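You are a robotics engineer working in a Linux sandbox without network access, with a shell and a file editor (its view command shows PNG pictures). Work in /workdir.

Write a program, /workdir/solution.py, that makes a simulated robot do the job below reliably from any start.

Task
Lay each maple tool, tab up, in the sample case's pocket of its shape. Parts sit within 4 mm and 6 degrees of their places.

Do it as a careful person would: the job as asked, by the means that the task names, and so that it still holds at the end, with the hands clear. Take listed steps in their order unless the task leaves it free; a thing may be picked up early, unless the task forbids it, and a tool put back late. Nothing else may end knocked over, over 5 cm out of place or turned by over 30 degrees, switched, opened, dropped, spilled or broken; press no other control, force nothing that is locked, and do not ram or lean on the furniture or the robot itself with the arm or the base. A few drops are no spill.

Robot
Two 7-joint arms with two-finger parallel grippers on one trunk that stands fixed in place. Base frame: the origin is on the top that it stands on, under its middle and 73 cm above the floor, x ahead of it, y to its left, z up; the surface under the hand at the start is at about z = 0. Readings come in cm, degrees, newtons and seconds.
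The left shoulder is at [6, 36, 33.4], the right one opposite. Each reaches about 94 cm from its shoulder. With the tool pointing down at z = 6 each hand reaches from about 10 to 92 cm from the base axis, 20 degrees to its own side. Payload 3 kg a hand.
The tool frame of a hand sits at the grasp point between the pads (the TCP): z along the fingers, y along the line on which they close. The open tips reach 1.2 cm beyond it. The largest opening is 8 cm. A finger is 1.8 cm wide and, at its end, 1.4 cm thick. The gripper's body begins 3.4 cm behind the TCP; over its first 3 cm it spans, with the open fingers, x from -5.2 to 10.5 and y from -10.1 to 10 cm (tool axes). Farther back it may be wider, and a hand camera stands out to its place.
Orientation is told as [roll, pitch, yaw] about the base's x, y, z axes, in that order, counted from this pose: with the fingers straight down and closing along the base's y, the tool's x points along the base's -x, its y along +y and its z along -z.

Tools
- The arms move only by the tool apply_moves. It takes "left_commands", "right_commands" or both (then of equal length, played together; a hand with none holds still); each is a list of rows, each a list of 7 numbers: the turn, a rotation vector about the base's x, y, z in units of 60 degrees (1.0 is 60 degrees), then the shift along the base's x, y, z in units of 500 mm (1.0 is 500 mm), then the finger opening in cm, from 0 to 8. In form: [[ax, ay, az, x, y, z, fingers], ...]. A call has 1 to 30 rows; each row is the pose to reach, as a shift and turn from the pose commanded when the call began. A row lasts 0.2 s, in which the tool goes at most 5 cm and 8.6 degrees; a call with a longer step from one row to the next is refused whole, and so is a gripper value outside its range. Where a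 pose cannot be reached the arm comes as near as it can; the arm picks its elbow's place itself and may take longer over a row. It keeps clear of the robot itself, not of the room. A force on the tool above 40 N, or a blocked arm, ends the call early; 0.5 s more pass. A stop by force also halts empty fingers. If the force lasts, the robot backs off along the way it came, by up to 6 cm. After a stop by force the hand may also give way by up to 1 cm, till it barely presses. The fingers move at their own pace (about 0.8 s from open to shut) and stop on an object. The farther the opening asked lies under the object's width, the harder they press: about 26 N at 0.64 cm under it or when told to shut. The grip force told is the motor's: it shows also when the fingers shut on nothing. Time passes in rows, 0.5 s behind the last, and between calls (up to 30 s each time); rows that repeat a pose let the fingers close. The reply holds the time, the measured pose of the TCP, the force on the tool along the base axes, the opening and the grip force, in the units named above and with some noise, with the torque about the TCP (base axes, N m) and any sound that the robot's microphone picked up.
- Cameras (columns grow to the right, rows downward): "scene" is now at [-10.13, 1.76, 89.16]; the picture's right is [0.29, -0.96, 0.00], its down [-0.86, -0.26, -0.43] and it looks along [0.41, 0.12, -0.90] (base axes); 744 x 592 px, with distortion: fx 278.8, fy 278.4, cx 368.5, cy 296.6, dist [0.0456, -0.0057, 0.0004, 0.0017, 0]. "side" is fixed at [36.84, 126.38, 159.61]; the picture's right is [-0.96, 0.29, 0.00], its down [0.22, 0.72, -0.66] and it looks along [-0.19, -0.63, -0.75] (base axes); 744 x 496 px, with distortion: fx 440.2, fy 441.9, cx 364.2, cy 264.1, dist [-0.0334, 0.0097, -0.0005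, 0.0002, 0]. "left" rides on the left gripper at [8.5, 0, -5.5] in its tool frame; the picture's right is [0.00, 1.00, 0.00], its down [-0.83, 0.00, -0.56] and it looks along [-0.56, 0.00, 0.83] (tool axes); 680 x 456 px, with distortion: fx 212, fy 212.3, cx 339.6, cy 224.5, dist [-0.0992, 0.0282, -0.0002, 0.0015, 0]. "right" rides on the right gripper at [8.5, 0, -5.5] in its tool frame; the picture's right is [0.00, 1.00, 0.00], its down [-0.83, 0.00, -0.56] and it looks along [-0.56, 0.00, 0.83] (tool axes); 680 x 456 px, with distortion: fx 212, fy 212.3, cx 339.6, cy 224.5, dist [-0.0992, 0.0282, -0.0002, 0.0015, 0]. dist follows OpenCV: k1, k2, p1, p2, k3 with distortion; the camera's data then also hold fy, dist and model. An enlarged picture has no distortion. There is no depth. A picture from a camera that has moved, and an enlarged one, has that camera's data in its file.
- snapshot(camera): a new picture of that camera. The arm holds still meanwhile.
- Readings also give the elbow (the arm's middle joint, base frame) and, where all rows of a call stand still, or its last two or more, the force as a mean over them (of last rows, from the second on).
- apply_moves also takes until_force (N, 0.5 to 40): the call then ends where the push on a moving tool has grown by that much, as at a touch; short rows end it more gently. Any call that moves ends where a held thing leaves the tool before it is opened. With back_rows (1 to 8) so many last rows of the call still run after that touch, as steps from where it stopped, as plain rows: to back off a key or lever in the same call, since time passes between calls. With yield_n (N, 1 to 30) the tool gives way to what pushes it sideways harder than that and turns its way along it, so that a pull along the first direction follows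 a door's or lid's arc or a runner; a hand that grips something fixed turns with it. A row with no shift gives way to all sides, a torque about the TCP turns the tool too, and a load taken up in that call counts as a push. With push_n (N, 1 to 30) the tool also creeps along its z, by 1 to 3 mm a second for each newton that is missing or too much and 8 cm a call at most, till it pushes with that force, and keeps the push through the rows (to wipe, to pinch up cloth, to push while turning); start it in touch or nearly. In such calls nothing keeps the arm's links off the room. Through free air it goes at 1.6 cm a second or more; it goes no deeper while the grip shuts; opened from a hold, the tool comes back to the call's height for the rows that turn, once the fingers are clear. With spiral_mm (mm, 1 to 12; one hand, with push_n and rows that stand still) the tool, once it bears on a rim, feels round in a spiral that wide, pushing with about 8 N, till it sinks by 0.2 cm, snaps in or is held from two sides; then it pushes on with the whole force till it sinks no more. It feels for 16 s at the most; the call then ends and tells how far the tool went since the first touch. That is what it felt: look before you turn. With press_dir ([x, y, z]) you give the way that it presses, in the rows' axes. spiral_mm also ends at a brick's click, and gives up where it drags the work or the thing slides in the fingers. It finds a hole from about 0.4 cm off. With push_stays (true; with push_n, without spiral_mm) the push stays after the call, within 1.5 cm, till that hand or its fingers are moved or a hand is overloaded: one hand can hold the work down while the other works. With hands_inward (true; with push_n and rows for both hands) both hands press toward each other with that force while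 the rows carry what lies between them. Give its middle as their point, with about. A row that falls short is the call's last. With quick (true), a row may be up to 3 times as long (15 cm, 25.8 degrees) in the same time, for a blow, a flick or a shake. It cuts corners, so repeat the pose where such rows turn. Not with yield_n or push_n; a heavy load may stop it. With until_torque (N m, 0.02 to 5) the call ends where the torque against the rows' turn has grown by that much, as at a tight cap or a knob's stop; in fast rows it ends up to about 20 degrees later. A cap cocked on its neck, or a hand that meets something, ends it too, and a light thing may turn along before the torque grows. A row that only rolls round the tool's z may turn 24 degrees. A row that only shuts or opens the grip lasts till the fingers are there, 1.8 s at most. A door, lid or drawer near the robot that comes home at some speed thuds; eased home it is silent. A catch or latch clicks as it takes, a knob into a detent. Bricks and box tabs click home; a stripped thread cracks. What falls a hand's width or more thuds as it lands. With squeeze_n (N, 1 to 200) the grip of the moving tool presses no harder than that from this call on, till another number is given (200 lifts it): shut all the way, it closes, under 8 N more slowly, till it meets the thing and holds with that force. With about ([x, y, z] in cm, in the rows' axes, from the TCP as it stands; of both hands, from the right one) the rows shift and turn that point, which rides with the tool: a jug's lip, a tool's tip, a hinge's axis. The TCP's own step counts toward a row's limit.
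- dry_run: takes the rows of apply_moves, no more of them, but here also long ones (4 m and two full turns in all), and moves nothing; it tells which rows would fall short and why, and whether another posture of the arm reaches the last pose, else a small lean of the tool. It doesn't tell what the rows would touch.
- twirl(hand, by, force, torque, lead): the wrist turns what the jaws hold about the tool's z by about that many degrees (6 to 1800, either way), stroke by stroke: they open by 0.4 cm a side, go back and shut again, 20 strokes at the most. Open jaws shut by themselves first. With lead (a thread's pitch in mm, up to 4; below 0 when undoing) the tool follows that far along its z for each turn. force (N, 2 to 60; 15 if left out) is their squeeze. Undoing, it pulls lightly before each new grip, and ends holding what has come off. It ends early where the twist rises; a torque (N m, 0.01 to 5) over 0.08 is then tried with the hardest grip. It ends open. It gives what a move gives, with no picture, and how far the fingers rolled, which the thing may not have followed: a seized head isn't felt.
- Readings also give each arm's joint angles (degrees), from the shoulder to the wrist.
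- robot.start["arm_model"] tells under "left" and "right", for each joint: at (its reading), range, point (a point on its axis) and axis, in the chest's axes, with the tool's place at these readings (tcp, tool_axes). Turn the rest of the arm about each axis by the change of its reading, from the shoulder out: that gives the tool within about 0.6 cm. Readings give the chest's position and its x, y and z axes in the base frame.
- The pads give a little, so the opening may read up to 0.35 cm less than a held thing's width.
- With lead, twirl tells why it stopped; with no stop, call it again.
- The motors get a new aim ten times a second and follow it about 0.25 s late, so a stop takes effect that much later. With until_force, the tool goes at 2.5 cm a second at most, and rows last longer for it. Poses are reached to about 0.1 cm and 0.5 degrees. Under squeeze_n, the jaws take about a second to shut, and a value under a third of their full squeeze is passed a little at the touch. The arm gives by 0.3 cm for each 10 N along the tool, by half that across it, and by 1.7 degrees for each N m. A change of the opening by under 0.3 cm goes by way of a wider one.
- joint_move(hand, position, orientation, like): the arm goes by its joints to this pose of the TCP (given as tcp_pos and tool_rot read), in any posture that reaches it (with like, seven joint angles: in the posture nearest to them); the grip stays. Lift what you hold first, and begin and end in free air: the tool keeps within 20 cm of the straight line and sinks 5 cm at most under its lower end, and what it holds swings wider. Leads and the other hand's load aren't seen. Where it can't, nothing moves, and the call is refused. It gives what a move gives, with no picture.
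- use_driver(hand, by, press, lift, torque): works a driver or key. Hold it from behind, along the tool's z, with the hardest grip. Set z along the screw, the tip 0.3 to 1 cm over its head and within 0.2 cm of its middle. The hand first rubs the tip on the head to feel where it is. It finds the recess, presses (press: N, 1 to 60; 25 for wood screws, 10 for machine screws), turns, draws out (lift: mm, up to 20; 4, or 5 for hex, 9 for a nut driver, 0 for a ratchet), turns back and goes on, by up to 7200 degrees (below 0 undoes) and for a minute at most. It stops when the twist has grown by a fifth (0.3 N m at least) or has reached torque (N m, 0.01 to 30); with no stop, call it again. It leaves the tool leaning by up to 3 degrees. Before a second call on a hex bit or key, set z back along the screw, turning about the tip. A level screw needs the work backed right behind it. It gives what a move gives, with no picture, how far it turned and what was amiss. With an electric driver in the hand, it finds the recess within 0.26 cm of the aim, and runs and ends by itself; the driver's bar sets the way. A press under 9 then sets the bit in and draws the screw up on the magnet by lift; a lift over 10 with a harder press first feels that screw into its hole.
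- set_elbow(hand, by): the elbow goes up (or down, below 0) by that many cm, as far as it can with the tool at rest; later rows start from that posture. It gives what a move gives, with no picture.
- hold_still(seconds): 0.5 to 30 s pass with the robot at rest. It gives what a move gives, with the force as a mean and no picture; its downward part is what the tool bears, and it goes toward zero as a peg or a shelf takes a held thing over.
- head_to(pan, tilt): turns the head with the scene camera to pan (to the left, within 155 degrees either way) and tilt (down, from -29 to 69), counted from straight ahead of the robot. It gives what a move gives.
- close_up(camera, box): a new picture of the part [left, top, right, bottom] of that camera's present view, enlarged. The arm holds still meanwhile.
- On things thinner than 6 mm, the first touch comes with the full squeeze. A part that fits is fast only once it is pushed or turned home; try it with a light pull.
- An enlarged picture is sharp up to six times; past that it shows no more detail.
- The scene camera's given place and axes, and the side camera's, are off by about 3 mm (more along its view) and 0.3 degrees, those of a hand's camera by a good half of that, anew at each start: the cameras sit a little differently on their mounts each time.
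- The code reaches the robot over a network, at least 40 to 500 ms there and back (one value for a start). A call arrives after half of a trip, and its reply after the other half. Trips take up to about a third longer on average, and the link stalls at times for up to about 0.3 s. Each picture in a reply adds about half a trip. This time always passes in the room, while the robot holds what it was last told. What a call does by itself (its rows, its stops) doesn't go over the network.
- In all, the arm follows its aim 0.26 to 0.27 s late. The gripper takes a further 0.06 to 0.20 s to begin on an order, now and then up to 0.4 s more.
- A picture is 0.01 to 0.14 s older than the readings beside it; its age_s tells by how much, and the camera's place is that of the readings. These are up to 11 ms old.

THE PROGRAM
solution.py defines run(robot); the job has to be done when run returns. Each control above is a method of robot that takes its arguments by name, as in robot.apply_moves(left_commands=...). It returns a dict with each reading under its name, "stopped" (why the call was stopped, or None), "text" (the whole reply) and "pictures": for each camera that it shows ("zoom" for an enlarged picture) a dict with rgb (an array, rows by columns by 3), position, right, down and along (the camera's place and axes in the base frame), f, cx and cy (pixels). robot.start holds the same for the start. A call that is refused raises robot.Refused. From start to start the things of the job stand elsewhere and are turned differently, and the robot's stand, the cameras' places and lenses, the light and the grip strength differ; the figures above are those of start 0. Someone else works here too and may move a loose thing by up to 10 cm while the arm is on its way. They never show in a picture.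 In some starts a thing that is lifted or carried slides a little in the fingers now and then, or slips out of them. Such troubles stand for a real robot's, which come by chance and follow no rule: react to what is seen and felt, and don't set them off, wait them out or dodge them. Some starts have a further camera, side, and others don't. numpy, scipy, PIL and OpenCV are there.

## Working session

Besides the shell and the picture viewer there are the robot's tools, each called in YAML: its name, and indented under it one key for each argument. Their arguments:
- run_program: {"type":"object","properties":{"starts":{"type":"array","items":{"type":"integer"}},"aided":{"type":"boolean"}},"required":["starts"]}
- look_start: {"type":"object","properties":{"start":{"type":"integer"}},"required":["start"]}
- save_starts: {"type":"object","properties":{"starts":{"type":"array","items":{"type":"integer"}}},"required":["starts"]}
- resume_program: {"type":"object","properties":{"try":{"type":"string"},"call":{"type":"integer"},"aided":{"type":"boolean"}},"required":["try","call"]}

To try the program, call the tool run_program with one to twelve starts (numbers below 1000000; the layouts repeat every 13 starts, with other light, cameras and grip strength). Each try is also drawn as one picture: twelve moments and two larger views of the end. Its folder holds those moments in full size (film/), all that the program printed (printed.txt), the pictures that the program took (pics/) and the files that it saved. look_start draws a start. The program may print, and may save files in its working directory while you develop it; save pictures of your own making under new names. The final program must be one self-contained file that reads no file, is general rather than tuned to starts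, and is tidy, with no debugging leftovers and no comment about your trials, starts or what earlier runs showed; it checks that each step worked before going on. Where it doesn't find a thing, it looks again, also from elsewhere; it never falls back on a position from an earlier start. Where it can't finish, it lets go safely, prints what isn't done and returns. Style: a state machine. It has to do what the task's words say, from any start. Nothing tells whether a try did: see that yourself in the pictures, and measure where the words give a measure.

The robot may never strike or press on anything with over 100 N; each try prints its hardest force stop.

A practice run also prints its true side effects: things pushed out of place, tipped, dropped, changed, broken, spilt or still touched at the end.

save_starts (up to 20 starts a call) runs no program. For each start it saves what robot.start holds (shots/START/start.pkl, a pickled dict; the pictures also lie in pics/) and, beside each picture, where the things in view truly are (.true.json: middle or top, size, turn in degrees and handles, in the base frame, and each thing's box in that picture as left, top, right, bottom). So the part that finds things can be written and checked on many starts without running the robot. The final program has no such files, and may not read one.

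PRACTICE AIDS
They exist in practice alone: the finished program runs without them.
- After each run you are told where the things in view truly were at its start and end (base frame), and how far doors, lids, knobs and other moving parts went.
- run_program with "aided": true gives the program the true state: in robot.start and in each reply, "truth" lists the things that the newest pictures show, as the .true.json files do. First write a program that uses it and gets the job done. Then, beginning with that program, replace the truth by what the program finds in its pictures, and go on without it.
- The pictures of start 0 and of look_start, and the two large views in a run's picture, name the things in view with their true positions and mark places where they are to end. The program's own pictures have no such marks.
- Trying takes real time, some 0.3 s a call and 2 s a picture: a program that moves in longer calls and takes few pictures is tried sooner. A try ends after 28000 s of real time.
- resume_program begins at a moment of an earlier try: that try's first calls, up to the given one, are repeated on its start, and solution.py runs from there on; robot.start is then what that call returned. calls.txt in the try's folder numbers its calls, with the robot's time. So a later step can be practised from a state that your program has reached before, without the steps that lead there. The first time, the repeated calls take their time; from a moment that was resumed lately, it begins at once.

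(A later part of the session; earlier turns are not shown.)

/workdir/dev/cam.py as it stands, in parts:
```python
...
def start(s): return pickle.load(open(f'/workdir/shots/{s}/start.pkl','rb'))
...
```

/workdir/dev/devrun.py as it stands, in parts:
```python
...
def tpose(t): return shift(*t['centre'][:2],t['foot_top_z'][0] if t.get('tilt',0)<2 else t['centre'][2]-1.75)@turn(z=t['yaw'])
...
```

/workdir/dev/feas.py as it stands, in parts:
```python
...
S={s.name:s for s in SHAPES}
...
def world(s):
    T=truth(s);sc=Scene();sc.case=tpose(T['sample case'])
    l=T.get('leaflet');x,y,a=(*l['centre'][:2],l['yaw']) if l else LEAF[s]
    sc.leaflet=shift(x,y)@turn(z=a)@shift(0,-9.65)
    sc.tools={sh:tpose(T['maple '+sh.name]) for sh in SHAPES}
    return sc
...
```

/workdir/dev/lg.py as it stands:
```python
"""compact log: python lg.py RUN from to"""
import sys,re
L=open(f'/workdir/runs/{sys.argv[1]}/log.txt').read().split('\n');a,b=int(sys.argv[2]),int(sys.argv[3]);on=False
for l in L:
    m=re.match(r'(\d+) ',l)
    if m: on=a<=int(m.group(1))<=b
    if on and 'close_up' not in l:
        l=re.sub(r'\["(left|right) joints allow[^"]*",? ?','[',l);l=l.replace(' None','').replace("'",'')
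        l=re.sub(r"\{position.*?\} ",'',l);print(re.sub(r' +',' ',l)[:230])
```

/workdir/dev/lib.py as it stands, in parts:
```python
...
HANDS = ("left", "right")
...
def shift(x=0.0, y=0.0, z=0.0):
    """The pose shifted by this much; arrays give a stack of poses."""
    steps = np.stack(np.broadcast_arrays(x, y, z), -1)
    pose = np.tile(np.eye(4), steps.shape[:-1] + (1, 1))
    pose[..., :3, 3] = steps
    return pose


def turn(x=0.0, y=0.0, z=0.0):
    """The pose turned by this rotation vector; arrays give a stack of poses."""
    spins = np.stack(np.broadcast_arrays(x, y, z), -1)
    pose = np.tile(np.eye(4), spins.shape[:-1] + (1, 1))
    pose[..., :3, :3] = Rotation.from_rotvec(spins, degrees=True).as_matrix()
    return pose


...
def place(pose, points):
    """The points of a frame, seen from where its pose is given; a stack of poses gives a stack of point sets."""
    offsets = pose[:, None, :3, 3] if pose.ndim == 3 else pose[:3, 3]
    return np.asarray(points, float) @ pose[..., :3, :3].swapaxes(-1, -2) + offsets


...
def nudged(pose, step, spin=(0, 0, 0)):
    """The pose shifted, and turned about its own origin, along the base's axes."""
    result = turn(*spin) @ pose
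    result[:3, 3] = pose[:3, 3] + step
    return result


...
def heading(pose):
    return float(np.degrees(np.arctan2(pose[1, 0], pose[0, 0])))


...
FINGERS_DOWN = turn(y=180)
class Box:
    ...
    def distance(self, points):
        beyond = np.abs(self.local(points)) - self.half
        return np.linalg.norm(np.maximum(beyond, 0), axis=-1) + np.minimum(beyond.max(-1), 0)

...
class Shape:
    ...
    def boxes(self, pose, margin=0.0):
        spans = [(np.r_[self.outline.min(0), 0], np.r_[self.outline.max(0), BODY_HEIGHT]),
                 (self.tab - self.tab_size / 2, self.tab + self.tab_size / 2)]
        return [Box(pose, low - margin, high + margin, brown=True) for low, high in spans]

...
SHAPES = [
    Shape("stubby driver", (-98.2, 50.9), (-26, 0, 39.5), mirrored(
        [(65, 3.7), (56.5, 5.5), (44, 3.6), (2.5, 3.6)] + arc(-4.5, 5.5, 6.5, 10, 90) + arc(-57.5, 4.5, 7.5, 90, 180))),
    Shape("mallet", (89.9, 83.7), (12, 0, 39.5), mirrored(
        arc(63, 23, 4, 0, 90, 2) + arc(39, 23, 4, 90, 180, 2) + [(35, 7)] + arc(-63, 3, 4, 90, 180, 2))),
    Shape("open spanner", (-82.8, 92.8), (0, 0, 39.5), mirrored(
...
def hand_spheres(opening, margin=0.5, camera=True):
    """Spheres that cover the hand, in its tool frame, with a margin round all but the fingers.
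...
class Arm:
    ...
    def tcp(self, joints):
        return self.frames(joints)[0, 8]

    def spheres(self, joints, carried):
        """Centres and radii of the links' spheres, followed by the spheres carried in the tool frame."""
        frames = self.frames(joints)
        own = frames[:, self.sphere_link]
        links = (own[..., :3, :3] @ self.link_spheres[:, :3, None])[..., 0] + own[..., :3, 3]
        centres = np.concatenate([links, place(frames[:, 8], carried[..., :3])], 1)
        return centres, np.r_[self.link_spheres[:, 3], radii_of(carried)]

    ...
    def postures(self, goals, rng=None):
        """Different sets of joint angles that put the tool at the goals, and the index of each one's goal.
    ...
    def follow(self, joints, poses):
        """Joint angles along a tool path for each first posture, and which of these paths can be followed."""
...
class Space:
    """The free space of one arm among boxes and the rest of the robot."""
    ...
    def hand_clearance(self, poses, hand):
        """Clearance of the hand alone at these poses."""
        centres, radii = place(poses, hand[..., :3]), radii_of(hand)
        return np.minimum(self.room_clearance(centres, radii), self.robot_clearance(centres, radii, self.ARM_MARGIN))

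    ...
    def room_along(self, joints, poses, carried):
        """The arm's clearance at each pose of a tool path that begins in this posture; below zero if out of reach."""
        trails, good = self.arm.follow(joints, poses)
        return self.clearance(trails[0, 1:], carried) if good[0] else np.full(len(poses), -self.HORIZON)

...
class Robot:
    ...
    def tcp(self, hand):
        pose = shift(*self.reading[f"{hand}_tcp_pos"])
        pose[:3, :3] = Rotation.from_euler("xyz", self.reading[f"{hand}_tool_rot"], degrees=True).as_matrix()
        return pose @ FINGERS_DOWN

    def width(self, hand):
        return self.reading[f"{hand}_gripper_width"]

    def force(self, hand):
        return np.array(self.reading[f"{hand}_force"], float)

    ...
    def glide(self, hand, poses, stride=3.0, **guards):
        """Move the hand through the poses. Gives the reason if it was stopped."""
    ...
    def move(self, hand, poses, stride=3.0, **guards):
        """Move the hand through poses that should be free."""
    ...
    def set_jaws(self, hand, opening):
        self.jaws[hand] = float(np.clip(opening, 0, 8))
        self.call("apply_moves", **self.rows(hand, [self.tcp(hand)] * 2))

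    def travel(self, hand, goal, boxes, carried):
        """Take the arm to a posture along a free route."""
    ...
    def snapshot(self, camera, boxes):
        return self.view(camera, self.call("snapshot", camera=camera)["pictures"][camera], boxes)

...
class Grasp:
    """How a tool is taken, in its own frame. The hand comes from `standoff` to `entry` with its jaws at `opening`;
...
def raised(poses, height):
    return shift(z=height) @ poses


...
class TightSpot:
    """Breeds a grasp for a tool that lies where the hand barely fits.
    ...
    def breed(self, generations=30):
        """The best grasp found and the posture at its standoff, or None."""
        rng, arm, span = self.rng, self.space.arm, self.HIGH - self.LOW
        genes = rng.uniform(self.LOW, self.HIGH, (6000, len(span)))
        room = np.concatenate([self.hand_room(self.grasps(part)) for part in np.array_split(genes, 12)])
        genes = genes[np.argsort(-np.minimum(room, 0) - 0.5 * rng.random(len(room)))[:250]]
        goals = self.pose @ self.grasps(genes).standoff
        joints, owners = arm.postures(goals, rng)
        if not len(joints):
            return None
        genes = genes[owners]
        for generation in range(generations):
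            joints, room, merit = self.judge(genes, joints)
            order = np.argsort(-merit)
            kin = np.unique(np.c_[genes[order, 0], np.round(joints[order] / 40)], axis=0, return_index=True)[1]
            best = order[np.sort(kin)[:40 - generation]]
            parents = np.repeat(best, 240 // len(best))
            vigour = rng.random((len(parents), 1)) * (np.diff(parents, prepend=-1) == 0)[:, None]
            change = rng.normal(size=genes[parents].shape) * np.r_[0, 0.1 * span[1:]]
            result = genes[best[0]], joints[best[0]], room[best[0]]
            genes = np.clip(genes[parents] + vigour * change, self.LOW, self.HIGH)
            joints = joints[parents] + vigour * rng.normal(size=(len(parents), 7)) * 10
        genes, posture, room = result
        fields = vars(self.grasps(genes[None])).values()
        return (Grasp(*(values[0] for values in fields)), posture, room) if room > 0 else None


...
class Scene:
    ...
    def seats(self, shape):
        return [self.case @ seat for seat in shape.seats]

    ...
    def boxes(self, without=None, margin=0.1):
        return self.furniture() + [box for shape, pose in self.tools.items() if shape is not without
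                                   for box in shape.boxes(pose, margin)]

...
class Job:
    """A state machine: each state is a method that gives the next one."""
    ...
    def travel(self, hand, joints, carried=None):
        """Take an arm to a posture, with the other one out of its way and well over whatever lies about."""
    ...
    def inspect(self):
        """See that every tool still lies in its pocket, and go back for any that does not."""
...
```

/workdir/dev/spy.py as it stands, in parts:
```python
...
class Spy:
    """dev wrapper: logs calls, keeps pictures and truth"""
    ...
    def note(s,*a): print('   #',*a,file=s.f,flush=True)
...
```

```bash
cd /workdir && python dev/lg.py 015_start23 300 322 | cut -c1-230; echo; python dev/lg.py 015_start23 433 450 | cut -c1-230
```

```text
300 556.6 apply_moves right {rows: 18, last: [0.14, 0.17, 77.91, -4.17, 22.98, 5.53, 0.0]} -> [33.81, 2.85, 12.98] [-0.2, 20.0, 179.0] [48.2, 8.4, 5.7, 144.8, -49.9, 22.3, -79.4] 0.74 [0.3, 0.0, -0.1] []
 # drift [-1.8 0.1 1.6 -0.1 -0.4 -0.2 -0. ] elbow 0.2
301 560.8 apply_moves right {rows: 18, last: [-0.15, -0.15, 90.94, -5.2, 26.55, -0.04, 0.0]} -> [28.63, 29.38, 12.72] [0.1, 20.2, -90.4] [33.6, 42.2, 37.5, 107.0, -38.3, 23.3, -176.5] 0.74 [0.4, -0.1, -0.2] []
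 # drift [ 1.4 -0.6 -1.8 0.4 1.5 -1.2 -0.3] elbow 0.5
 # STATE seat magnifier
 # fit magnifier view 83 SINK ag 0.89 seen 0.83 moved [-0. -0. -0.01 0. 0. 0. ] err [ 0.09 0. 0.02 0.4 -0.19 -0.72] tilt 1
 # fit magnifier view 83 ag 0.90 seen 0.83 moved [-0.01 -0. -0. 0. 0. 0.17] err [ 0.08 0. 0.02 0.4 -0.19 -0.55] tilt 1
303 562.9 apply_moves right {rows: 5, last: [-0.4, 0.19, 0.55, -0.05, -0.08, -2.96, 0.0], until_force: 3.0} -> [28.42, 29.42, 9.8] [0.1, 19.7, -89.4] [35.4, 45.4, 35.4, 105.7, -40.5, 21.8, -176.1] 0.73 [-0.3, 0.0, -0.3] []
 # fit magnifier view 84 SINK ag 0.85 seen 0.84 moved [ 0. 0. 0. 0. -0. -0.] err [ 0.04 0.01 -0.01 -0.1 -0.19 -0.55] tilt 0
 # fit magnifier view 84 ag 0.88 seen 0.85 moved [0.02 0.01 0. 0. 0. 0.22] err [ 0.06 0.02 -0.01 -0.1 -0.19 -0.33] tilt 0
305 563.9 apply_moves right {rows: 1, last: [0.1, 0.19, -0.67, 0.14, -0.13, -0.34, 0.0]} -> [28.56, 29.31, 9.48] [0.1, 19.7, -89.9] [35.7, 45.5, 34.8, 105.7, -40.8, 21.4, -175.5] 0.73 [0.2, -0.1, -1.3] []
306 566.8 apply_moves right {rows: 11, last: [0.1, 0.19, -0.17, -0.0, -0.02, -2.05, 0.0], until_force: 3.0} -> [28.63, 29.27, 7.79] [0.0, 19.9, -90.5] [36.9, 47.3, 33.1, 105.0, -42.0, 19.9, -174.1] 0.73 [0.1, -0.8, 0.0] stopped in
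 # STATE release magnifier
307 568.0 apply_moves right {rows: 2, last: [0.0, 0.0, 0.0, 0.0, 0.0, 0.0, 1.7]} -> [28.61, 29.22, 7.79] [-0.1, 19.9, -90.5] [36.8, 47.2, 33.1, 105.1, -42.1, 19.8, -174.1] 1.75 [-0.4, 0.2, 0.2] []
308 569.7 apply_moves right {rows: 5, last: [0.0, 0.0, 0.0, 0.0, 0.0, 5.1, 1.7]} -> [28.54, 29.19, 12.81] [-0.1, 19.8, -90.5] [32.9, 42.2, 38.4, 107.1, -38.9, 24.0, -176.0] 1.75 [0.6, 0.7, -0.1] []
 # fit magnifier view 85 ag 0.75 seen 0.58 moved [ 0.13 -0.09 0. 0. -0. -1.03] err [ 0.03 0.02 0.02 -0. 0. -0.02] tilt 0
 # STATE choose magnifier
 # STATE examine 
310 571.1 joint_move right -> [31.02, 29.01, 13.42] [-5.4, 17.3, -103.6] [31.5, 42.7, 39.0, 104.4, -33.2, 28.1, -170.5] 1.75 [0.0, -0.1, 0.0] 
311 572.5 joint_move right -> [33.6, 28.53, 14.71] [-18.9, 2.0, -132.1] [33.6, 42.5, 35.3, 97.1, -7.7, 40.2, -162.7] 1.75 [0.2, -1.0, -0.1] 
312 573.5 joint_move right -> [31.13, 28.67, 14.25] [-23.7, -7.8, -138.3] [35.6, 43.4, 34.1, 95.1, 3.2, 45.7, -160.7] 1.75 [-0.2, -0.8, 0.1] 
314 575.7 joint_move right -> [31.18, 28.81, 15.36] [-15.2, -17.0, -166.9] [38.6, 41.5, 31.0, 94.0, 3.5, 47.9, -130.5] 1.75 [-0.2, 0.2, -0.6] 
315 579.9 joint_move right -> [35.55, 26.23, 20.97] [6.6, 2.3, 45.9] [56.2, 31.9, 8.3, 92.0, 3.2, 56.6, 15.7] 1.75 [-0.1, 0.1, 0.2] 
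316 582.0 joint_move right -> [36.03, 26.56, 18.68] [3.0, 3.2, -10.9] [62.3, 33.0, 1.6, 93.8, 3.9, 51.2, 72.1] 1.75 [0.2, -0.7, 0.5] 
318 584.8 joint_move right -> [52.65, 26.8, 66.66] [59.0, -6.4, -31.2] [55.4, 18.2, -2.7, 70.9, 4.3, 31.8, 78.5] 1.75 [0.2, -0.7, -0.7] 
319 587.5 joint_move right -> [63.02, -4.21, 36.21] [14.6, 7.4, -33.0] [20.1, 12.4, 6.4, 100.8, 14.5, 58.6, 53.5] 1.75 [-0.4, 0.4, -0.9] 
320 590.4 joint_move right -> [57.4, -59.62, 38.74] [7.8, -0.7, -56.4] [-16.3, -1.5, -10.1, 113.2, 6.8, 63.9, 27.1] 1.75 [1.0, -0.2, -1.1] 
321 593.7 joint_move right -> [14.34, -82.76, 39.93] [0.1, 0.0, -80.1] [-77.5, -15.0, -2.2, 125.1, -0.6, 69.9, 0.7] 1.75 [0.7, -0.7, 0.3] 
322 595.4 joint_move left -> [28.91, 47.91, 13.77] [-33.5, 47.5, 41.6] [-54.3, 3.5, 6.5, 153.2, 29.7, 75.3, -12.6] 1.64 [0.5, 0.3, 0.2] 

433 775.0 apply_moves right {rows: 6, last: [-0.3, 0.35, -0.49, -0.28, 0.13, -3.77, 0.0], until_force: 3.0} -> [24.6, 29.91, 9.95] [-0.3, 29.8, -90.5] [34.8, 46.5, 35.3, 108.9, -61.9, 9.3, -154.9] 0.7 [0.2, 0.0, 0.7] []
 # fit angle key view 112 SINK ag 0.87 seen 0.65 moved [ 0. 0. -0.31 0. -0. -0. ] err [ 0.03 0.09 0.25 -0.1 -0. -0.11] tilt 1
 # fit angle key view 112 ag 0.91 seen 0.59 moved [ 0.04 0.04 0. 0. -0. -0.25] err [ 0.07 0.13 0.25 -0.1 -0. -0.36] tilt 1
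435 776.0 apply_moves right {rows: 1, last: [0.1, 0.0, 0.36, 0.17, -0.21, 0.1, 0.0]} -> [24.77, 29.68, 10.04] [-0.3, 29.8, -89.9] [33.9, 46.5, 35.9, 109.4, -61.7, 9.4, -156.0] 0.7 [-0.7, 0.0, -1.2] []
436 778.0 apply_moves right {rows: 11, last: [0.1, 0.0, -0.24, -0.0, 0.02, -2.02, 0.0], until_force: 3.0} -> [24.85, 29.74, 9.17] [-0.3, 29.8, -90.0] [34.8, 47.4, 34.7, 108.6, -62.6, 8.6, -155.3] 0.7 [0.1, 0.2, 0.9] stopped in row
437 779.9 apply_moves right {rows: 6, last: [0.1, 0.0, -0.14, -0.08, -0.04, -1.15, 0.0], until_force: 8.0} -> [24.81, 29.71, 8.65] [-0.3, 30.0, -90.5] [36.0, 47.6, 33.1, 108.3, -63.7, 7.5, -153.3] 0.7 [-0.1, 3.8, 1.3] stopped in r
 # STATE release angle key
438 781.1 apply_moves right {rows: 2, last: [0.0, 0.0, 0.0, 0.0, 0.0, 0.0, 1.7]} -> [24.74, 29.58, 8.63] [-0.3, 30.0, -90.5] [36.1, 47.4, 33.0, 108.6, -63.9, 7.4, -153.0] 1.74 [0.5, 0.7, 0.7] []
439 782.7 apply_moves right {rows: 5, last: [0.0, 0.0, 0.0, 0.0, 0.0, 5.1, 1.7]} -> [24.8, 29.61, 13.79] [-0.3, 30.0, -90.6] [29.7, 43.0, 41.2, 111.6, -58.3, 12.2, -158.3] 1.74 [-0.1, -0.1, 0.1] []
 # fit angle key view 113 ag 0.56 seen 0.52 moved [ 0.09 -0.21 0. -0. 0. -1.24] err [ 0.11 -0.08 0.02 -0. 0. -1.23] tilt 0
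 # STATE choose angle key
 # STATE examine 
441 785.3 joint_move right -> [52.11, 16.84, 48.4] [38.0, 50.2, -99.4] [16.2, 5.5, 30.4, 109.9, -62.9, 12.5, -141.5] 1.74 [-0.1, -0.4, -0.6] 
442 788.1 joint_move right -> [68.28, -36.04, 55.38] [-15.8, 52.5, 118.2] [-21.6, -8.2, 27.0, 109.9, -48.8, 47.8, -95.3] 1.74 [-0.2, -0.1, -1.0] 
443 790.8 joint_move right -> [39.1, -69.56, 59.25] [-34.9, 28.5, 5.9] [-61.2, -21.2, 26.0, 109.5, -34.5, 84.2, -49.3] 1.74 [0.3, -0.5, -0.4] 
444 793.5 joint_move right -> [14.33, -82.75, 39.95] [0.0, 0.0, -79.9] [-78.3, -15.0, -1.5, 125.0, -0.4, 69.9, 0.4] 1.74 [-0.6, -0.2, 0.3] 
445 795.7 joint_move left -> [28.16, 43.82, 16.89] [37.0, 27.2, 102.6] [-31.3, -8.5, 3.3, 156.3, 11.8, 76.1, 57.7] 1.66 [0.0, 0.3, 0.0] 
447 798.0 joint_move left -> [30.01, 41.05, 16.2] [24.9, 25.2, 82.0] [-20.2, -13.1, 2.0, 160.5, 10.5, 66.8, 50.9] 1.66 [0.5, -0.3, 1.1] 
448 799.7 joint_move left -> [33.98, 28.65, 15.44] [11.2, 20.7, 11.7] [11.6, -11.8, 3.8, 159.6, -0.2, 55.6, 25.0] 1.66 [0.2, 0.3, -0.7] 
449 800.8 joint_move left -> [34.06, 22.65, 14.43] [11.9, 25.5, -19.0] [18.6, -4.5, 10.6, 153.6, -7.8, 58.0, 13.0] 1.66 [0.2, 0.6, -0.4] 
 # fit angle key view 115 ag 0.87 seen 0.52 moved [-0.1 -0.12 0. 0. -0. -0.37] err [-0.07 0. 0.02 -0. 0. -0.36] tilt 0
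 # STATE choose 
 # PLAN try square left w 0.8 gcost 2.5 slant 30 to [25.51 9.2 4.62] [-36. 18. 14. 140. 40. 39. 37.] level cpu 1.3
 # STATE approach try square
```

```bash
cd /workdir && ls runs/015_start14 runs/015_start14/film | head -30; ls shots | head -30; cat dev/hard.py; cat dev/hard2.py
```

```text
runs/015_start14:
calls.txt
film
film.png
log.txt
out.pkl
pics
printed.txt
solution.py

runs/015_start14/film:
00_0s.png
01_51s.png
02_104s.png
03_145s.png
04_241s.png
05_342s.png
06_531s.png
07_585s.png
08_693s.png
09_858s.png
10_1051s.png
11_1087s.png
0
1
10
11
12
2
3
4
5
6
7
8
9
from feas import *
HARD=[(1,'dusting brush'),(1,'pocket level'),(9,'pocket level'),(9,'angle key'),(7,'clamp'),(1,'clamp'),(4,'stubby driver'),(7,'tape measure'),(8,'pocket level'),(12,'angle key')]
if __name__=='__main__':
 for s,n in HARD[int(sys.argv[1])::2]:
    sc=world(s);sh=S[n]
    for o in SHAPES[:SHAPES.index(sh)]: sc.tools[o]=sc.seats(o)[0]
    for seed in range(2):
      for h in HANDS:
        rng=np.random.default_rng(seed);t0=time.time()
        sp=Space(h,sc.boxes(without=sh));r=TightSpot(sp,sh,sc.tools[sh],rng).breed();t1=time.time()
        if r:
            g=r[0];d,a=difference(g.pose,g.entry)
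            rt=sp.route(PARKED,r[1],hand_spheres(g.opening),rng)
            print(s,n,h,'room',round(r[2],2),'cost',round(g.cost,1),'w',round(g.width,1),'open',round(g.opening,1),'at',g.pose[:3,3],'lean',round(180-slant(g.pose)),'d',d,a,r[1].round(),round(t1-t0,1),'route',rt and len(rt),round(time.time()-t1,1),flush=True)
        else: print(s,n,h,None,round(t1-t0,1),flush=True)
from feas import *
rng=np.random.default_rng(0)
NAMES=['foam','latch','w1','w2','w3','w4','lid','handle','board','foot','wedge1','wedge2','wall']
s,n=1,'dusting brush'
case,fixed,poses=world(s);sh=S[n];p=poses[n]
print({k:(v[:2,3],round(heading(v))) for k,v in poses.items()})
HS=hand_spheres(8,0.5)
pts=along_outline(sh.outline,0.1)[0]
def pose(x):
    u,a,l,off,roll=x;r=np.radians(l);h=.3+1.25*np.cos(r)+.85*abs(np.sin(r))+4.7*abs(np.sin(np.radians(roll)))
    return p@shift(u,0,h)@turn(z=a)@FINGERS_DOWN@shift(x=-.45*np.sin(r),y=off)@turn(x=roll)@turn(y=l)
lo=np.array([-5,0,-35,-2.5,0]);hi=np.array([5.3,360,80,2.5,0])
for R in (0,15):
  lo[4],hi[4]=-R,R
  X=rng.uniform(lo,hi,(30000,5));X[:,0]=5.3-np.abs(rng.normal(size=len(X)))*2;P=np.array([pose(x) for x in X])
  for h in ('right','left'):
    sp=Space(h,fixed);cl=np.concatenate([sp.hand_clearance(q,HS[:-10]) for q in np.array_split(P,30)])
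    ok=np.argsort(-cl)[:300];print(h,cl[ok[[0,10,100,299]]])
    o2=np.repeat(ok,30);J,m=sp.arm.solve(rng.uniform(JOINT_LOW+20,JOINT_HIGH-20,(len(o2),7)),P[o2],40,4.);J=J[m];o2=o2[m]
    c=np.concatenate([sp.clearance(x,HS[:-10]) for x in np.array_split(J,len(J)//500+1)])
    for i in np.argsort(-c)[:6]:
        C,r=sp.arm.spheres(J[i],HS[:-10]);link=np.r_[sp.arm.sphere_link,np.full(len(HS)-10,8)]
        D=np.array([b.distance(C[0])-r-(link<7) for b in fixed]);o=np.argsort(D.ravel())[:3]
        print('   ',round(c[i],1),round(cl[o2[i]],1),X[o2[i]],J[i].round(),[(NAMES[k//len(r)],int(link[k%len(r)]),round(float(D.ravel()[k]),1)) for k in o])
```

View /workdir/runs/015_start14/film.png

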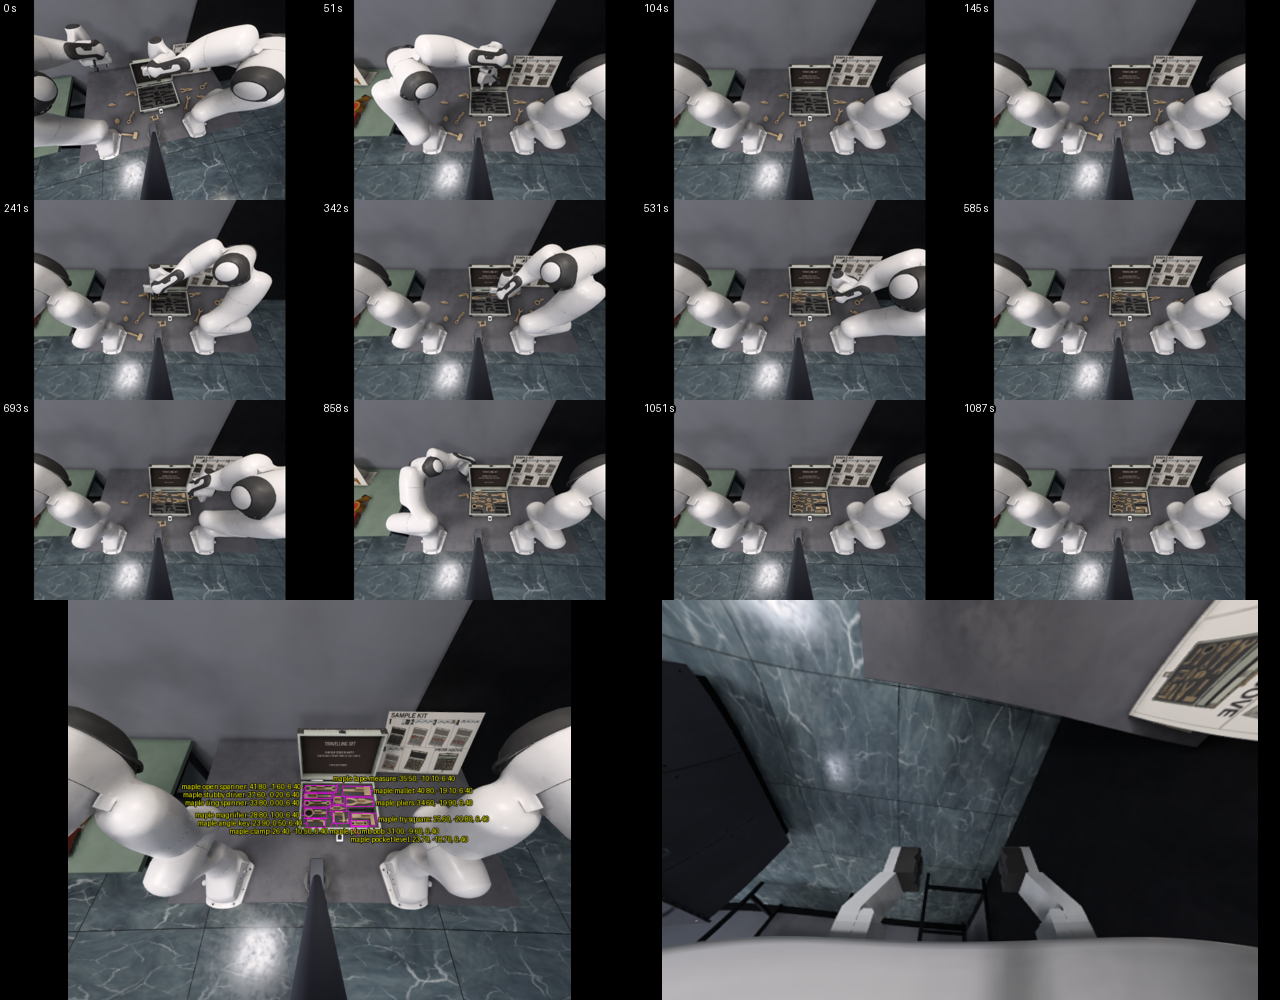

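```bash
cd /workdir/dev && cat > h3.py <<'E'
from feas import *
import lib
s,n=1,'dusting brush'
sc=world(s);sh=S[n]
for o in SHAPES:
    if o is not sh: sc.tools[o]=sc.seats(o)[0]
print(sc.leaflet[:3,3],heading(sc.leaflet))
TightSpot.LOW=np.array([0,-50,-55,-1,-1,0,-0.3]);TightSpot.HIGH=np.array([1,80,55,1,1,1,1])
import inspect,textwrap
src=textwrap.dedent(inspect.getsource(TightSpot.breed)).replace('if room > 0 else None',', genes').replace('return (Grasp(*(values[0] for values in fields)), posture, room) , genes','return Grasp(*(values[0] for values in fields)), posture, room, genes')
exec(src,lib.__dict__);TightSpot.breed=lib.breed
NAMES=['foam','latch','w1','w2','w3','w4','lid','handle','wall','board','foot','wedge1','wedge2']
h=sys.argv[1]
for seed in range(5):
    rng=np.random.default_rng(seed);t0=time.time()
    sp=Space(h,sc.boxes(without=sh));T=TightSpot(sp,sh,sc.tools[sh],rng);r=T.breed()
    if r is None: print(h,None);continue
    g,J,room,ge=r;site=T.sites[int(ge[0]*.9999*len(T.sites))]
    HS=hand_spheres(g.opening);J2=sp.arm.follow(J,[sc.tools[sh]@g.entry])[0][0,-1]
    C,r=sp.arm.spheres(J2,HS);link=np.r_[sp.arm.sphere_link,np.full(len(HS),8)]
    D=np.array([b.distance(C[0])-r-(link<7) for b in sp.boxes[:13]]);o=np.argsort(D.ravel())[:3]
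    print(h,round(room,2),'site',site,'lean,skew,off,roll,slack,way',ge[1:].round(2),'open',round(g.opening,1),J.round(),[(NAMES[k//len(r)],int(link[k%len(r)]),round(float(D.ravel()[k]),1)) for k in o],round(time.time()-t0),flush=True)
E
export OMP_NUM_THREADS=1 OPENBLAS_NUM_THREADS=1; python h3.py right > r1.txt 2>&1 & python h3.py left > r2.txt 2>&1; wait; cat r1.txt r2.txt
```

```text
[ 54.8 -53.2   0. ] -92.99999999999999
right -0.55 site [  3.7   0.  180.    1.9   0. ] lean,skew,off,roll,slack,way [-13.6 -26.2   0.3  -0.7   0.3   0.5] open 5.4 [-73.  72.  72. 130. -74.  57. -52.] [('board', 8, -0.6), ('lid', 8, -0.5), ('board', 8, -0.5)] 5
right -0.56 site [  4.3   0.  180.    2.    0. ] lean,skew,off,roll,slack,way [-11.8 -25.1   0.5  -0.6   0.2   0.6] open 6.2 [-60.  46.  58. 133. -51.  36. -64.] [('lid', 6, -0.6), ('board', 8, -0.5), ('board', 8, -0.5)] 5
right -0.47 site [4.9 0.  0.  2.1 0. ] lean,skew,off,roll,slack,way [ 10.  -24.9   0.1  -0.    0.7   0.5] open 4.9 [-56.  43.  55. 132. -48.  33. 115.] [('board', 8, -0.5), ('board', 8, -0.5), ('board', 8, -0.5)] 5
right -0.35 site [3.7 0.  0.  1.9 0. ] lean,skew,off,roll,slack,way [ 13.7 -25.2   0.3   0.2   0.7   0.6] open 5.5 [-60.  48.  59. 131. -49.  37. 115.] [('lid', 5, -0.3), ('board', 8, -0.3), ('board', 8, -0.3)] 5
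right -0.48 site [  3.7   0.  180.    1.9   0. ] lean,skew,off,roll,slack,way [-13.9 -24.1   0.5  -0.6   0.8   0.7] open 6.2 [-68.  59.  67. 130. -60.  49. -59.] [('lid', 8, -0.5), ('board', 8, -0.5), ('board', 8, -0.4)] 5
[ 54.8 -53.2   0. ] -92.99999999999999
left -3.68 site [-2.3  0.  90.   3.   1.5] lean,skew,off,roll,slack,way [80.  13.7 -0.2 -0.   0.9  0.5] open 5.5 [ 3. 93. 64. 60.  9. 68. 68.] [('lid', 5, -3.7), ('lid', 5, -3.7), ('handle', 5, -2.3)] 5
left -3.62 site [-2.3  0.  90.   3.   1.5] lean,skew,off,roll,slack,way [80.  13.1  0.6 -0.2  0.9 -0.1] open 6.8 [ 5. 92. 57. 57. 16. 71. 65.] [('lid', 5, -3.6), ('lid', 5, -3.6), ('handle', 5, -2.7)] 5
left -3.79 site [-2.3  0.  90.   3.   1.5] lean,skew,off,roll,slack,way [80.  14.2  0.1  0.3  0.5  0.3] open 5.2 [ 3. 91. 60. 62. 14. 66. 63.] [('lid', 5, -3.8), ('lid', 5, -3.7), ('handle', 5, -2.9)] 5
left -3.38 site [  4.9   0.  180.    2.1   0. ] lean,skew,off,roll,slack,way [15.8 33.1  0.9  1.   1.   1. ] open 7.8 [  71.   79.  -36.   40.   23.   58. -149.] [('lid', 6, -3.4), ('lid', 6, -3.4), ('lid', 6, -2.5)] 5
left -3.53 site [  2.    0.  180.    1.6   0. ] lean,skew,off,roll,slack,way [53.5 54.9 -1.  -0.5  0.2  0.5] open 8.0 [ 79.  61. -27.  82. -57.  31. -62.] [('lid', 8, -3.5), ('lid', 8, -3.5), ('lid', 8, -3.4)] 6
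```

```bash
cd /workdir/dev && sed -e 's/TightSpot.LOW=np.array(\[0,-50,-55/TightSpot.LOW=np.array([0,-50,15/' -e "s/^h=sys.argv\[1\]/h='right'/" h3.py > h4.py && sed -e "s/^h='right'/h='right';TightSpot_init=1/" h4.py > h5.py && python - <<'E'
s=open('h5.py').read()
s=s.replace("NAMES=","src=textwrap.dedent(inspect.getsource(TightSpot.hand_room)).replace('(own - 0.15), room,','(own - 0.15),');exec(src,lib.__dict__);TightSpot.hand_room=lib.hand_room\nNAMES=",1)
open('h5.py','w').write(s)
E
export OMP_NUM_THREADS=1 OPENBLAS_NUM_THREADS=1; python h4.py right > r1.txt 2>&1 & python h5.py > r2.txt 2>&1; wait; cat r1.txt; echo; cat r2.txt
```

```text
[ 54.8 -53.2   0. ] -92.99999999999999
right -0.88 site [  4.9   0.  180.    2.1   0. ] lean,skew,off,roll,slack,way [-9.7 37.  -0.4  1.   0.5  1. ] open 6.4 [ -70.   80.   77.  124.  -78.   74. -112.] [('lid', 5, -0.9), ('lid', 6, -0.4), ('lid', 6, -0.2)] 5
right -0.57 site [  3.2   0.  180.    1.8   0. ] lean,skew,off,roll,slack,way [-21.4  36.8  -0.2   0.8   0.9   0.4] open 5.4 [ -69.   88.   80.  118.  -70.   83. -118.] [('lid', 5, -0.6), ('board', 6, -0.4), ('board', 7, -0.3)] 5
right -0.87 site [  2.6   0.  180.    1.6   0. ] lean,skew,off,roll,slack,way [-23.9  22.9  -0.1   0.2   0.    0.1] open 4.1 [ -68.   95.   82.  115.  -74.   89. -101.] [('lid', 5, -0.9), ('board', 6, -0.8), ('board', 6, -0.4)] 5
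right -1.17 site [  3.7   0.  180.    1.9   0. ] lean,skew,off,roll,slack,way [-20.5  15.4  -0.5  -0.3   0.    0.2] open 5.8 [-66.  79.  75. 118. -66.  73. -97.] [('board', 8, -1.2), ('lid', 5, -1.2), ('board', 7, -0.5)] 5
right -0.46 site [  3.7   0.  180.    1.9   0. ] lean,skew,off,roll,slack,way [-15.6  40.3  -0.3   1.    1.   -0.3] open 6.2 [ 109.  -92.  -99.  119.  -78.   83. -119.] [('lid', 5, -0.5), ('lid', 8, -0.1), ('lid', 8, -0.0)] 5

[ 54.8 -53.2   0. ] -92.99999999999999
right -0.38 site [  3.7   0.  180.    1.9   0. ] lean,skew,off,roll,slack,way [-16.8  42.4  -0.2   1.    0.9  -0. ] open 5.9 [ -71.   95.   83.  119.  -79.   87. -121.] [('lid', 5, -0.4), ('board', 8, -0.1), ('lid', 8, 0.0)] 5
right -0.35 site [  3.2   0.  180.    1.8   0. ] lean,skew,off,roll,slack,way [-20.6  40.7  -0.2   1.    1.    0.6] open 5.8 [ -70.   93.   82.  118.  -74.   86. -121.] [('board', 6, -0.3), ('lid', 5, -0.3), ('board', 7, -0.2)] 5
right -0.4 site [  4.3   0.  180.    2.    0. ] lean,skew,off,roll,slack,way [-9.4 47.4  0.   0.8  1.  -0.2] open 6.2 [ -69.   73.   73.  124.  -71.   66. -126.] [('lid', 8, -0.4), ('lid', 8, -0.4), ('lid', 5, -0.4)] 5
right -0.98 site [  2.    0.  180.    1.6   0. ] lean,skew,off,roll,slack,way [-24.3  24.4   0.3   1.    0.2  -0.1] open 5.2 [ 112.  -84. -103.  117.  -66.   80. -106.] [('lid', 8, -0.8), ('lid', 5, -0.7), ('board', 8, -0.6)] 5
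right -0.57 site [  2.6   0.  180.    1.6   0. ] lean,skew,off,roll,slack,way [-21.5  45.1   0.7   1.    0.9   0.7] open 7.2 [ 111.  -94.  -97.  117.  -75.   91. -124.] [('lid', 5, -0.6), ('board', 6, -0.5), ('lid', 8, -0.2)] 5
```

```bash
cd /workdir && tail -3 runs/015_start14/calls.txt | cut -c1-200; tail -12 runs/015_start14/log.txt | cut -c1-200; ls runs/015_start14/pics | tail -5; cat dev/ov.py
```

```text
558 1075.1 s close_up
559 1086.6 s snapshot
560 1087.0 s close_up
   # fit open spanner view 152  ag 1.00 seen 0.52 moved [-0.01  0.03  0.   -0.    0.   -0.23] err [ 0.   -0.09  0.02  0.   -0.   -0.22] tilt 0
   # fit ring spanner view 152  ag 1.00 seen 0.55 moved [ 0.13  0.01  0.   -0.    0.   -0.25] err [-0.05 -0.08  0.02  0.   -0.   -0.24] tilt 0
   # fit pliers view 152  ag 0.98 seen 0.48 moved [ 0.06  0.1   0.   -0.    0.    0.13] err [-0.03  0.    0.02  0.   -0.    0.14] tilt 0
   # fit tape measure view 152  ag 0.96 seen 0.58 moved [-0.01 -0.06  0.    0.    0.   -0.05] err [ 0.02  0.01  0.02  0.   -0.   -0.03] tilt 0
   # fit magnifier view 152  ag 1.00 seen 0.53 moved [ 0.14 -0.04 -0.   -0.    0.   -0.18] err [-0.03 -0.03  0.02  0.   -0.   -0.17] tilt 0
   # fit plumb bob view 152  ag 1.00 seen 0.49 moved [ 0.03  0.03  0.   -0.    0.   -0.46] err [ 0.04 -0.02  0.02  0.   -0.   -0.45] tilt 0
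   # fit clamp view 152  ag 0.93 seen 0.44 moved [ 0.01 -0.04  0.    0.    0.   -0.09] err [ 0.04 -0.03  0.02  0.   -0.   -0.08] tilt 0
   # fit pocket level view 152  ag 1.00 seen 0.50 moved [ 0.1   0.17 -0.    0.    0.   -0.16] err [ 0.03 -0.02  0.02  0.   -0.   -0.14] tilt 0
   # fit angle key view 152  ag 0.95 seen 0.55 moved [ 0.06 -0.11  0.    0.    0.    0.16] err [ 0.   -0.08  0.02  0.   -0.    0.17] tilt 0
   # fit try square view 152  ag 0.99 seen 0.49 moved [ 0.07  0.01  0.   -0.    0.    0.53] err [ 0.    0.02  0.02  0.   -0.    0.54] tilt 0
   # STATE report 
   # cpu 179.373214831
611_zoom.png
612_scene.json
612_scene.png
613_zoom.json
613_zoom.png
"""overlay: python ov.py RUN idx..."""
import sys,pickle
from lib import *
from cam import sheet
S={s.name:s for s in SHAPES}
np.set_printoptions(precision=2,suppress=True,linewidth=170)
def load(run): return pickle.load(open(f'/workdir/runs/{run}/out.pkl','rb'))
def pic(o):
    p=dict(o['pic']);p['rgb']=cv2.imdecode(p['jpg'],1);return p
def mkview(o,boxes=()): return View(pic(o),o['carrier'],o['mount'],boxes,o['spheres'])
def tpose(t): return shift(*t['centre'][:2],t['foot_top_z'][0] if t.get('tilt',0)<2 else t['centre'][2]-1.75)@turn(z=t['yaw'])
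def draw(im,v,sh,pose,col=(0,255,0),alle=False):
    pts,n,seen=silhouette(v,sh,pose)
    if alle:
        for p in v.project(place(pose,sh.edge_points)): cv2.circle(im,tuple(np.round(p*8).astype(int)),5,(0,120,255),-1,cv2.LINE_AA,3)
    for p,s in zip(v.project(place(pose,pts)),seen): cv2.circle(im,tuple(np.round(p*8).astype(int)),9,col if s else (255,0,0),-1,cv2.LINE_AA,3)
    return im
def bright(im): return np.clip(255*(im/255.)**0.7,0,255).astype(np.uint8)
if __name__=='__main__':
    O=load(sys.argv[1]);ims=[]
    for i in map(int,sys.argv[2:]):
        o=O[i];v=mkview(o);im=bright(pic(o)['rgb']).copy()
        for name,p0,p1,a,s in o['fits'][-1:]: draw(im,v,S[name],p1,alle=True)
        cv2.putText(im,f"{i} {o['tag']}",(5,20),0,.7,(255,255,0),2);ims.append(im)
    sheet(ims)
```

```bash
cd /workdir && cp solution.py dev/wrapper.py && cat > dev/exp.py <<'E'
"""experiments from a resumed moment, with the scene taken from the truth"""
from feas import *
from spy import Spy
def setup(link,s,left=()):
    link=Spy(link);J=Job(link);sc=world(s);J.scene.__dict__.update(sc.__dict__)
    for sh in SHAPES:
        if sh.name not in left: J.scene.note(sh,J.scene.seats(sh)[0],True)
    for h in HANDS: J.robot.jaws[h]=round(J.robot.width(h),1)
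    return link,J
def drag(link):
    link,J=setup(link,1,['dusting brush']);R=J.robot;sh=S['dusting brush'];p=J.scene.tools[sh];h='right'
    sp=Space(h,J.scene.boxes(without=sh));rng=np.random.default_rng(0)
    c=place(p,[4.3,0,1.5]);best=[]
    R.set_jaws(h,8)
    for k in range(600):
        spin,lean,side=rng.uniform(0,360),rng.uniform(-20,20),rng.choice([-1,1])
        e=shift(*c)@turn(z=spin)@FINGERS_DOWN@turn(y=lean)@shift(0.8*np.sign(lean),side*4.7,-1.2)
        if sp.hand_clearance(e[None],hand_spheres(8))[0]<0.5: continue
        Jt,_=sp.arm.postures(raised(e,4)[None],rng)
        for q in Jt:
            r=sp.room_along(q,[raised(e,z) for z in(3,1.5,0)]+[nudged(e,[-.5*d,-.87*d,0]) for d in range(1,9)],hand_spheres(8)).min()
            best.append((r-abs(lean)/50,e,q,lean))
    r,e,q,lean=max(best,key=lambda b:b[0]);print(r,e[:3,3],heading(e),lean,q)
    J.travel(h,q);R.snapshot(h,[])
    T=lambda:print(R.tcp(h)[:3,3],R.force(h),link.T['maple dusting brush']['centre'],link.T['maple dusting brush']['yaw'])
    R.move(h,[raised(e,1)]);R.glide(h,[raised(e,-.5)],stride=.2,until_force=2);R.snapshot(h,[]);T()
    for k in range(2):
        R.glide(h,[nudged(R.tcp(h),[-2,-3.5,0])],stride=.5,push_n=4);R.snapshot(h,[]);T()
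    R.move(h,[raised(R.tcp(h),4)]);R.snapshot(h,[]);T()
E
cat > solution.py <<'E'
import sys; sys.path.insert(0,'/workdir/dev')
import exp
def run(link): exp.drag(link)
E
grep -n "def truth" -A8 dev/cam.py
```

```text
26:def truth(s):
27-    T={}
28-    for f in glob.glob(f'/workdir/shots/{s}/pics/*.true.json'):
29-        for t in json.load(open(f))['things']: T[t['name']]=t
30-    return T
31-def save(n,im): cv2.imwrite('/workdir/v/'+n+'.png',np.ascontiguousarray(im[...,::-1]) if im.ndim==3 else im)
32-def sheet(paths,name='a',cols=3,w=660):
33-    ims=[]
34-    for p in paths:
```

resume_program:
  try: "015_start14"
  call: 559
  aided: true

```text
start 14: the program crashed; ended at 1079 s after 0 calls; force stops 0; side effects: none; picture: runs/016_start14/film.png
truly, at the start (base frame, cm): maple open spanner middle [21.9, -36.5, 1.8], turned 150.0 degrees; maple mallet middle [4.6, 20.1, 1.8], turned -108.0 degrees; maple stubby driver middle [11.6, -50.9, 1.8], turned -120.0 degrees; maple tape measure middle [18.6, 29.6, 1.8], turned 45.0 degrees; maple pliers middle [35.6, -40.7, 1.8], turned -93.0 degrees; maple ring spanner middle [19.5, 16.9, 1.8], turned -31.0 degrees; maple plumb bob middle [35.0, 33.4, 1.8], turned 85.0 degrees; maple dusting brush middle [52.8, -25.3, 1.8], turned -55.0 degrees; maple magnifier middle [36.8, -59.6, 1.8], turned -59.0 degrees; maple clamp middle [14.2, -3.1, 1.8], turned 96.0 degrees; maple try square middle [41.9, 14.9, 1.8], turned -79.0 degrees; maple angle key middle [24.1, -51.1, 1.8], turned -122.0 degrees; maple pocket level middle [59.0, -4.3, 1.8], turned -92.0 degrees; sample case lid middle [51.9, -10.0, 18.5], turned to 102.0 degrees (shut 0.0, open 102.0); sample case middle [32.5,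 -10.0, 3.2], turned -90.0 degrees; sample case latch middle [18.0, -10.0, 3.7], turned to 125.0 degrees (shut 0.0, open 125.0)
truly, at the end (base frame, cm): maple open spanner middle [41.8, -1.7, 6.4], turned -90.0 degrees; maple mallet middle [40.9, -19.1, 6.4], turned -91.0 degrees; maple stubby driver middle [37.6, -0.3, 6.4], turned -90.0 degrees; maple tape measure middle [35.6, -10.0, 6.4], turned -90.0 degrees; maple pliers middle [38.7, -35.2, 1.8], turned -81.0 degrees; maple ring spanner middle [33.7, -0.1, 6.4], turned -90.0 degrees; maple plumb bob middle [31.1, -9.7, 6.4], turned -90.0 degrees; maple dusting brush middle [52.8, -25.3, 1.8], turned -55.0 degrees; maple magnifier middle [28.6, 0.9, 6.4], turned -91.0 degrees; maple clamp middle [26.6, -10.5, 6.4], turned -90.0 degrees; maple try square middle [25.6, -20.9, 6.4], turned -90.0 degrees; maple angle key middle [23.8, 0.5, 6.4], turned -90.0 degrees; maple pocket level middle [23.7, -18.7, 6.4], turned -90.0 degrees
truly, parts that move: sample case lid turns from 0 (shut) to 102 (open) degrees: 102 at the start, 102 to 102 on the way, 102 at the end; sample case latch turns from 0 (shut) to 125 (open) degrees: 125 at the start, 125 to 125 on the way, 125 at the end
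Traceback (most recent call last):
  File "solution.py", line 3, in run
    def run(link): exp.drag(link)
                   ~~~~~~~~^^^^^^
  File "/workdir/dev/exp.py", line 11, in drag
    link,J=setup(link,1,['dusting brush']);R=J.robot;sh=S['dusting brush'];p=J.scene.tools[sh];h='right'
           ~~~~~^^^^^^^^^^^^^^^^^^^^^^^^^^
  File "/workdir/dev/exp.py", line 5, in setup
    link=Spy(link);J=Job(link);sc=world(s);J.scene.__dict__.update(sc.__dict__)
                     ~~~^^^^^^
  File "/workdir/dev/lib.py", line 1727, in __init__
    self.robot, self.scene = Robot(link), Scene()
                             ~~~~~^^^^^^
  File "/workdir/dev/lib.py", line 976, in __init__
    self.mounts = {hand: inverse(self.tcp(hand)) @ Camera(link.start["pictures"][hand]).pose for hand in HANDS}
                                                          ~~~~~~~~~~~~~~~~~~~~~~^^^^^^
KeyError: 'left'
```

```bash
cd /workdir && python - <<'E'
s=open('dev/exp.py').read()
s=s.replace("link=Spy(link);J=Job(link)","link=Spy(link);link.start=dict(link.start);link.start['pictures']={h:link.snapshot(camera=h)['pictures'][h] for h in HANDS};J=Job(link)")
s=s.replace("    for h in HANDS: J.robot.jaws","    link.snapshot(camera='scene')\n    for sh in SHAPES:\n        t=link.T.get('maple '+sh.name)\n        if t and t['centre'][2]<3: J.scene.note(sh,tpose(t))\n    for h in HANDS: J.robot.jaws")
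open('dev/exp.py','w').write(s)
E
```

```text
(no output)
```

resume_program:
  try: "015_start14"
  call: 559
  aided: true

```text
start 14: the program crashed; ended at 1088 s after 7 calls; force stops 1, the hardest at 40 N; side effects: sample leaflet is still touched; picture: runs/017_start14/film.png
truly, at the start (base frame, cm): maple open spanner middle [21.9, -36.5, 1.8], turned 150.0 degrees; maple mallet middle [4.6, 20.1, 1.8], turned -108.0 degrees; maple stubby driver middle [11.6, -50.9, 1.8], turned -120.0 degrees; maple tape measure middle [18.6, 29.6, 1.8], turned 45.0 degrees; maple pliers middle [35.6, -40.7, 1.8], turned -93.0 degrees; maple ring spanner middle [19.5, 16.9, 1.8], turned -31.0 degrees; maple plumb bob middle [35.0, 33.4, 1.8], turned 85.0 degrees; maple dusting brush middle [52.8, -25.3, 1.8], turned -55.0 degrees; maple magnifier middle [36.8, -59.6, 1.8], turned -59.0 degrees; maple clamp middle [14.2, -3.1, 1.8], turned 96.0 degrees; maple try square middle [41.9, 14.9, 1.8], turned -79.0 degrees; maple angle key middle [24.1, -51.1, 1.8], turned -122.0 degrees; maple pocket level middle [59.0, -4.3, 1.8], turned -92.0 degrees; sample case lid middle [51.9, -10.0, 18.5], turned to 102.0 degrees (shut 0.0, open 102.0); sample case middle [32.5, -10.0, 3.2], turned -90.0 degrees; sample case latch middle [18.0, -10.0, 3.7], turned to 125.0 degrees (shut 0.0, open 125.0)
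truly, at the end (base frame, cm): maple open spanner middle [41.8, -1.7, 6.4], turned -90.0 degrees; maple mallet middle [40.9, -19.1, 6.4], turned -91.0 degrees; maple stubby driver middle [37.6, -0.3, 6.4], turned -90.0 degrees; maple tape measure middle [35.6, -10.0, 6.4], turned -90.0 degrees; maple pliers middle [38.7, -35.2, 1.8], turned -81.0 degrees; maple ring spanner middle [33.7, -0.1, 6.4], turned -90.0 degrees; maple plumb bob middle [31.1, -9.7, 6.4], turned -90.0 degrees; maple dusting brush middle [52.8, -25.3, 1.8], turned -55.0 degrees; maple magnifier middle [28.6, 0.9, 6.4], turned -91.0 degrees; maple clamp middle [26.6, -10.5, 6.4], turned -90.0 degrees; maple try square middle [25.6, -20.9, 6.4], turned -90.0 degrees; maple angle key middle [23.8, 0.5, 6.4], turned -90.0 degrees; maple pocket level middle [23.7, -18.7, 6.4], turned -90.0 degrees; leaflet middle [69.2, -50.2, 13.3], turned -93.0 degrees; sample case lid middle [51.9, -10.0, 18.5], turned to 102.0 degrees (shut 0.0, open 102.0); sample case middle [32.5, -10.0, 3.2], turned -90.0 degrees
truly, parts that move: sample case lid turns from 0 (shut) to 102 (open) degrees: 102 at the start, 102 to 102 on the way, 102 at the end; sample case latch turns from 0 (shut) to 125 (open) degrees: 125 at the start, 125 to 125 on the way, 125 at the end
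-5.793100906390634 [ 57.3 -24.6   2.8] -33.24222261395591 -9.507312957469836 [ -50.1   49.8   60.   123.   -50.8   49.4 -103.8]
Traceback (most recent call last):
  File "solution.py", line 3, in run
    def run(link): exp.drag(link)
                   ~~~~~~~~^^^^^^
  File "/workdir/dev/exp.py", line 28, in drag
    J.travel(h,q);R.snapshot(h,[])
    ~~~~~~~~^^^^^
  File "/workdir/dev/lib.py", line 1756, in travel
    robot.travel(hand, joints, self.scene.boxes() + self.scene.litter(lowest - 0.5), carried)
    ~~~~~~~~~~~~^^^^^^^^^^^^^^^^^^^^^^^^^^^^^^^^^^^^^^^^^^^^^^^^^^^^^^^^^^^^^^^^^^^^^^^^^^^^^
  File "/workdir/dev/lib.py", line 1056, in travel
    if route is not None and self.follow_route(hand, route):
                             ~~~~~~~~~~~~~~~~~^^^^^^^^^^^^^
  File "/workdir/dev/lib.py", line 1073, in follow_route
    raise Setback(f"the {hand} arm was stopped: {reply['stopped']}")
lib.Setback: the right arm was stopped: stopped (right hand): the force on the tool passed its limit at 40 N (the readings are from after the stop); the commanded pose is now the measured one
```

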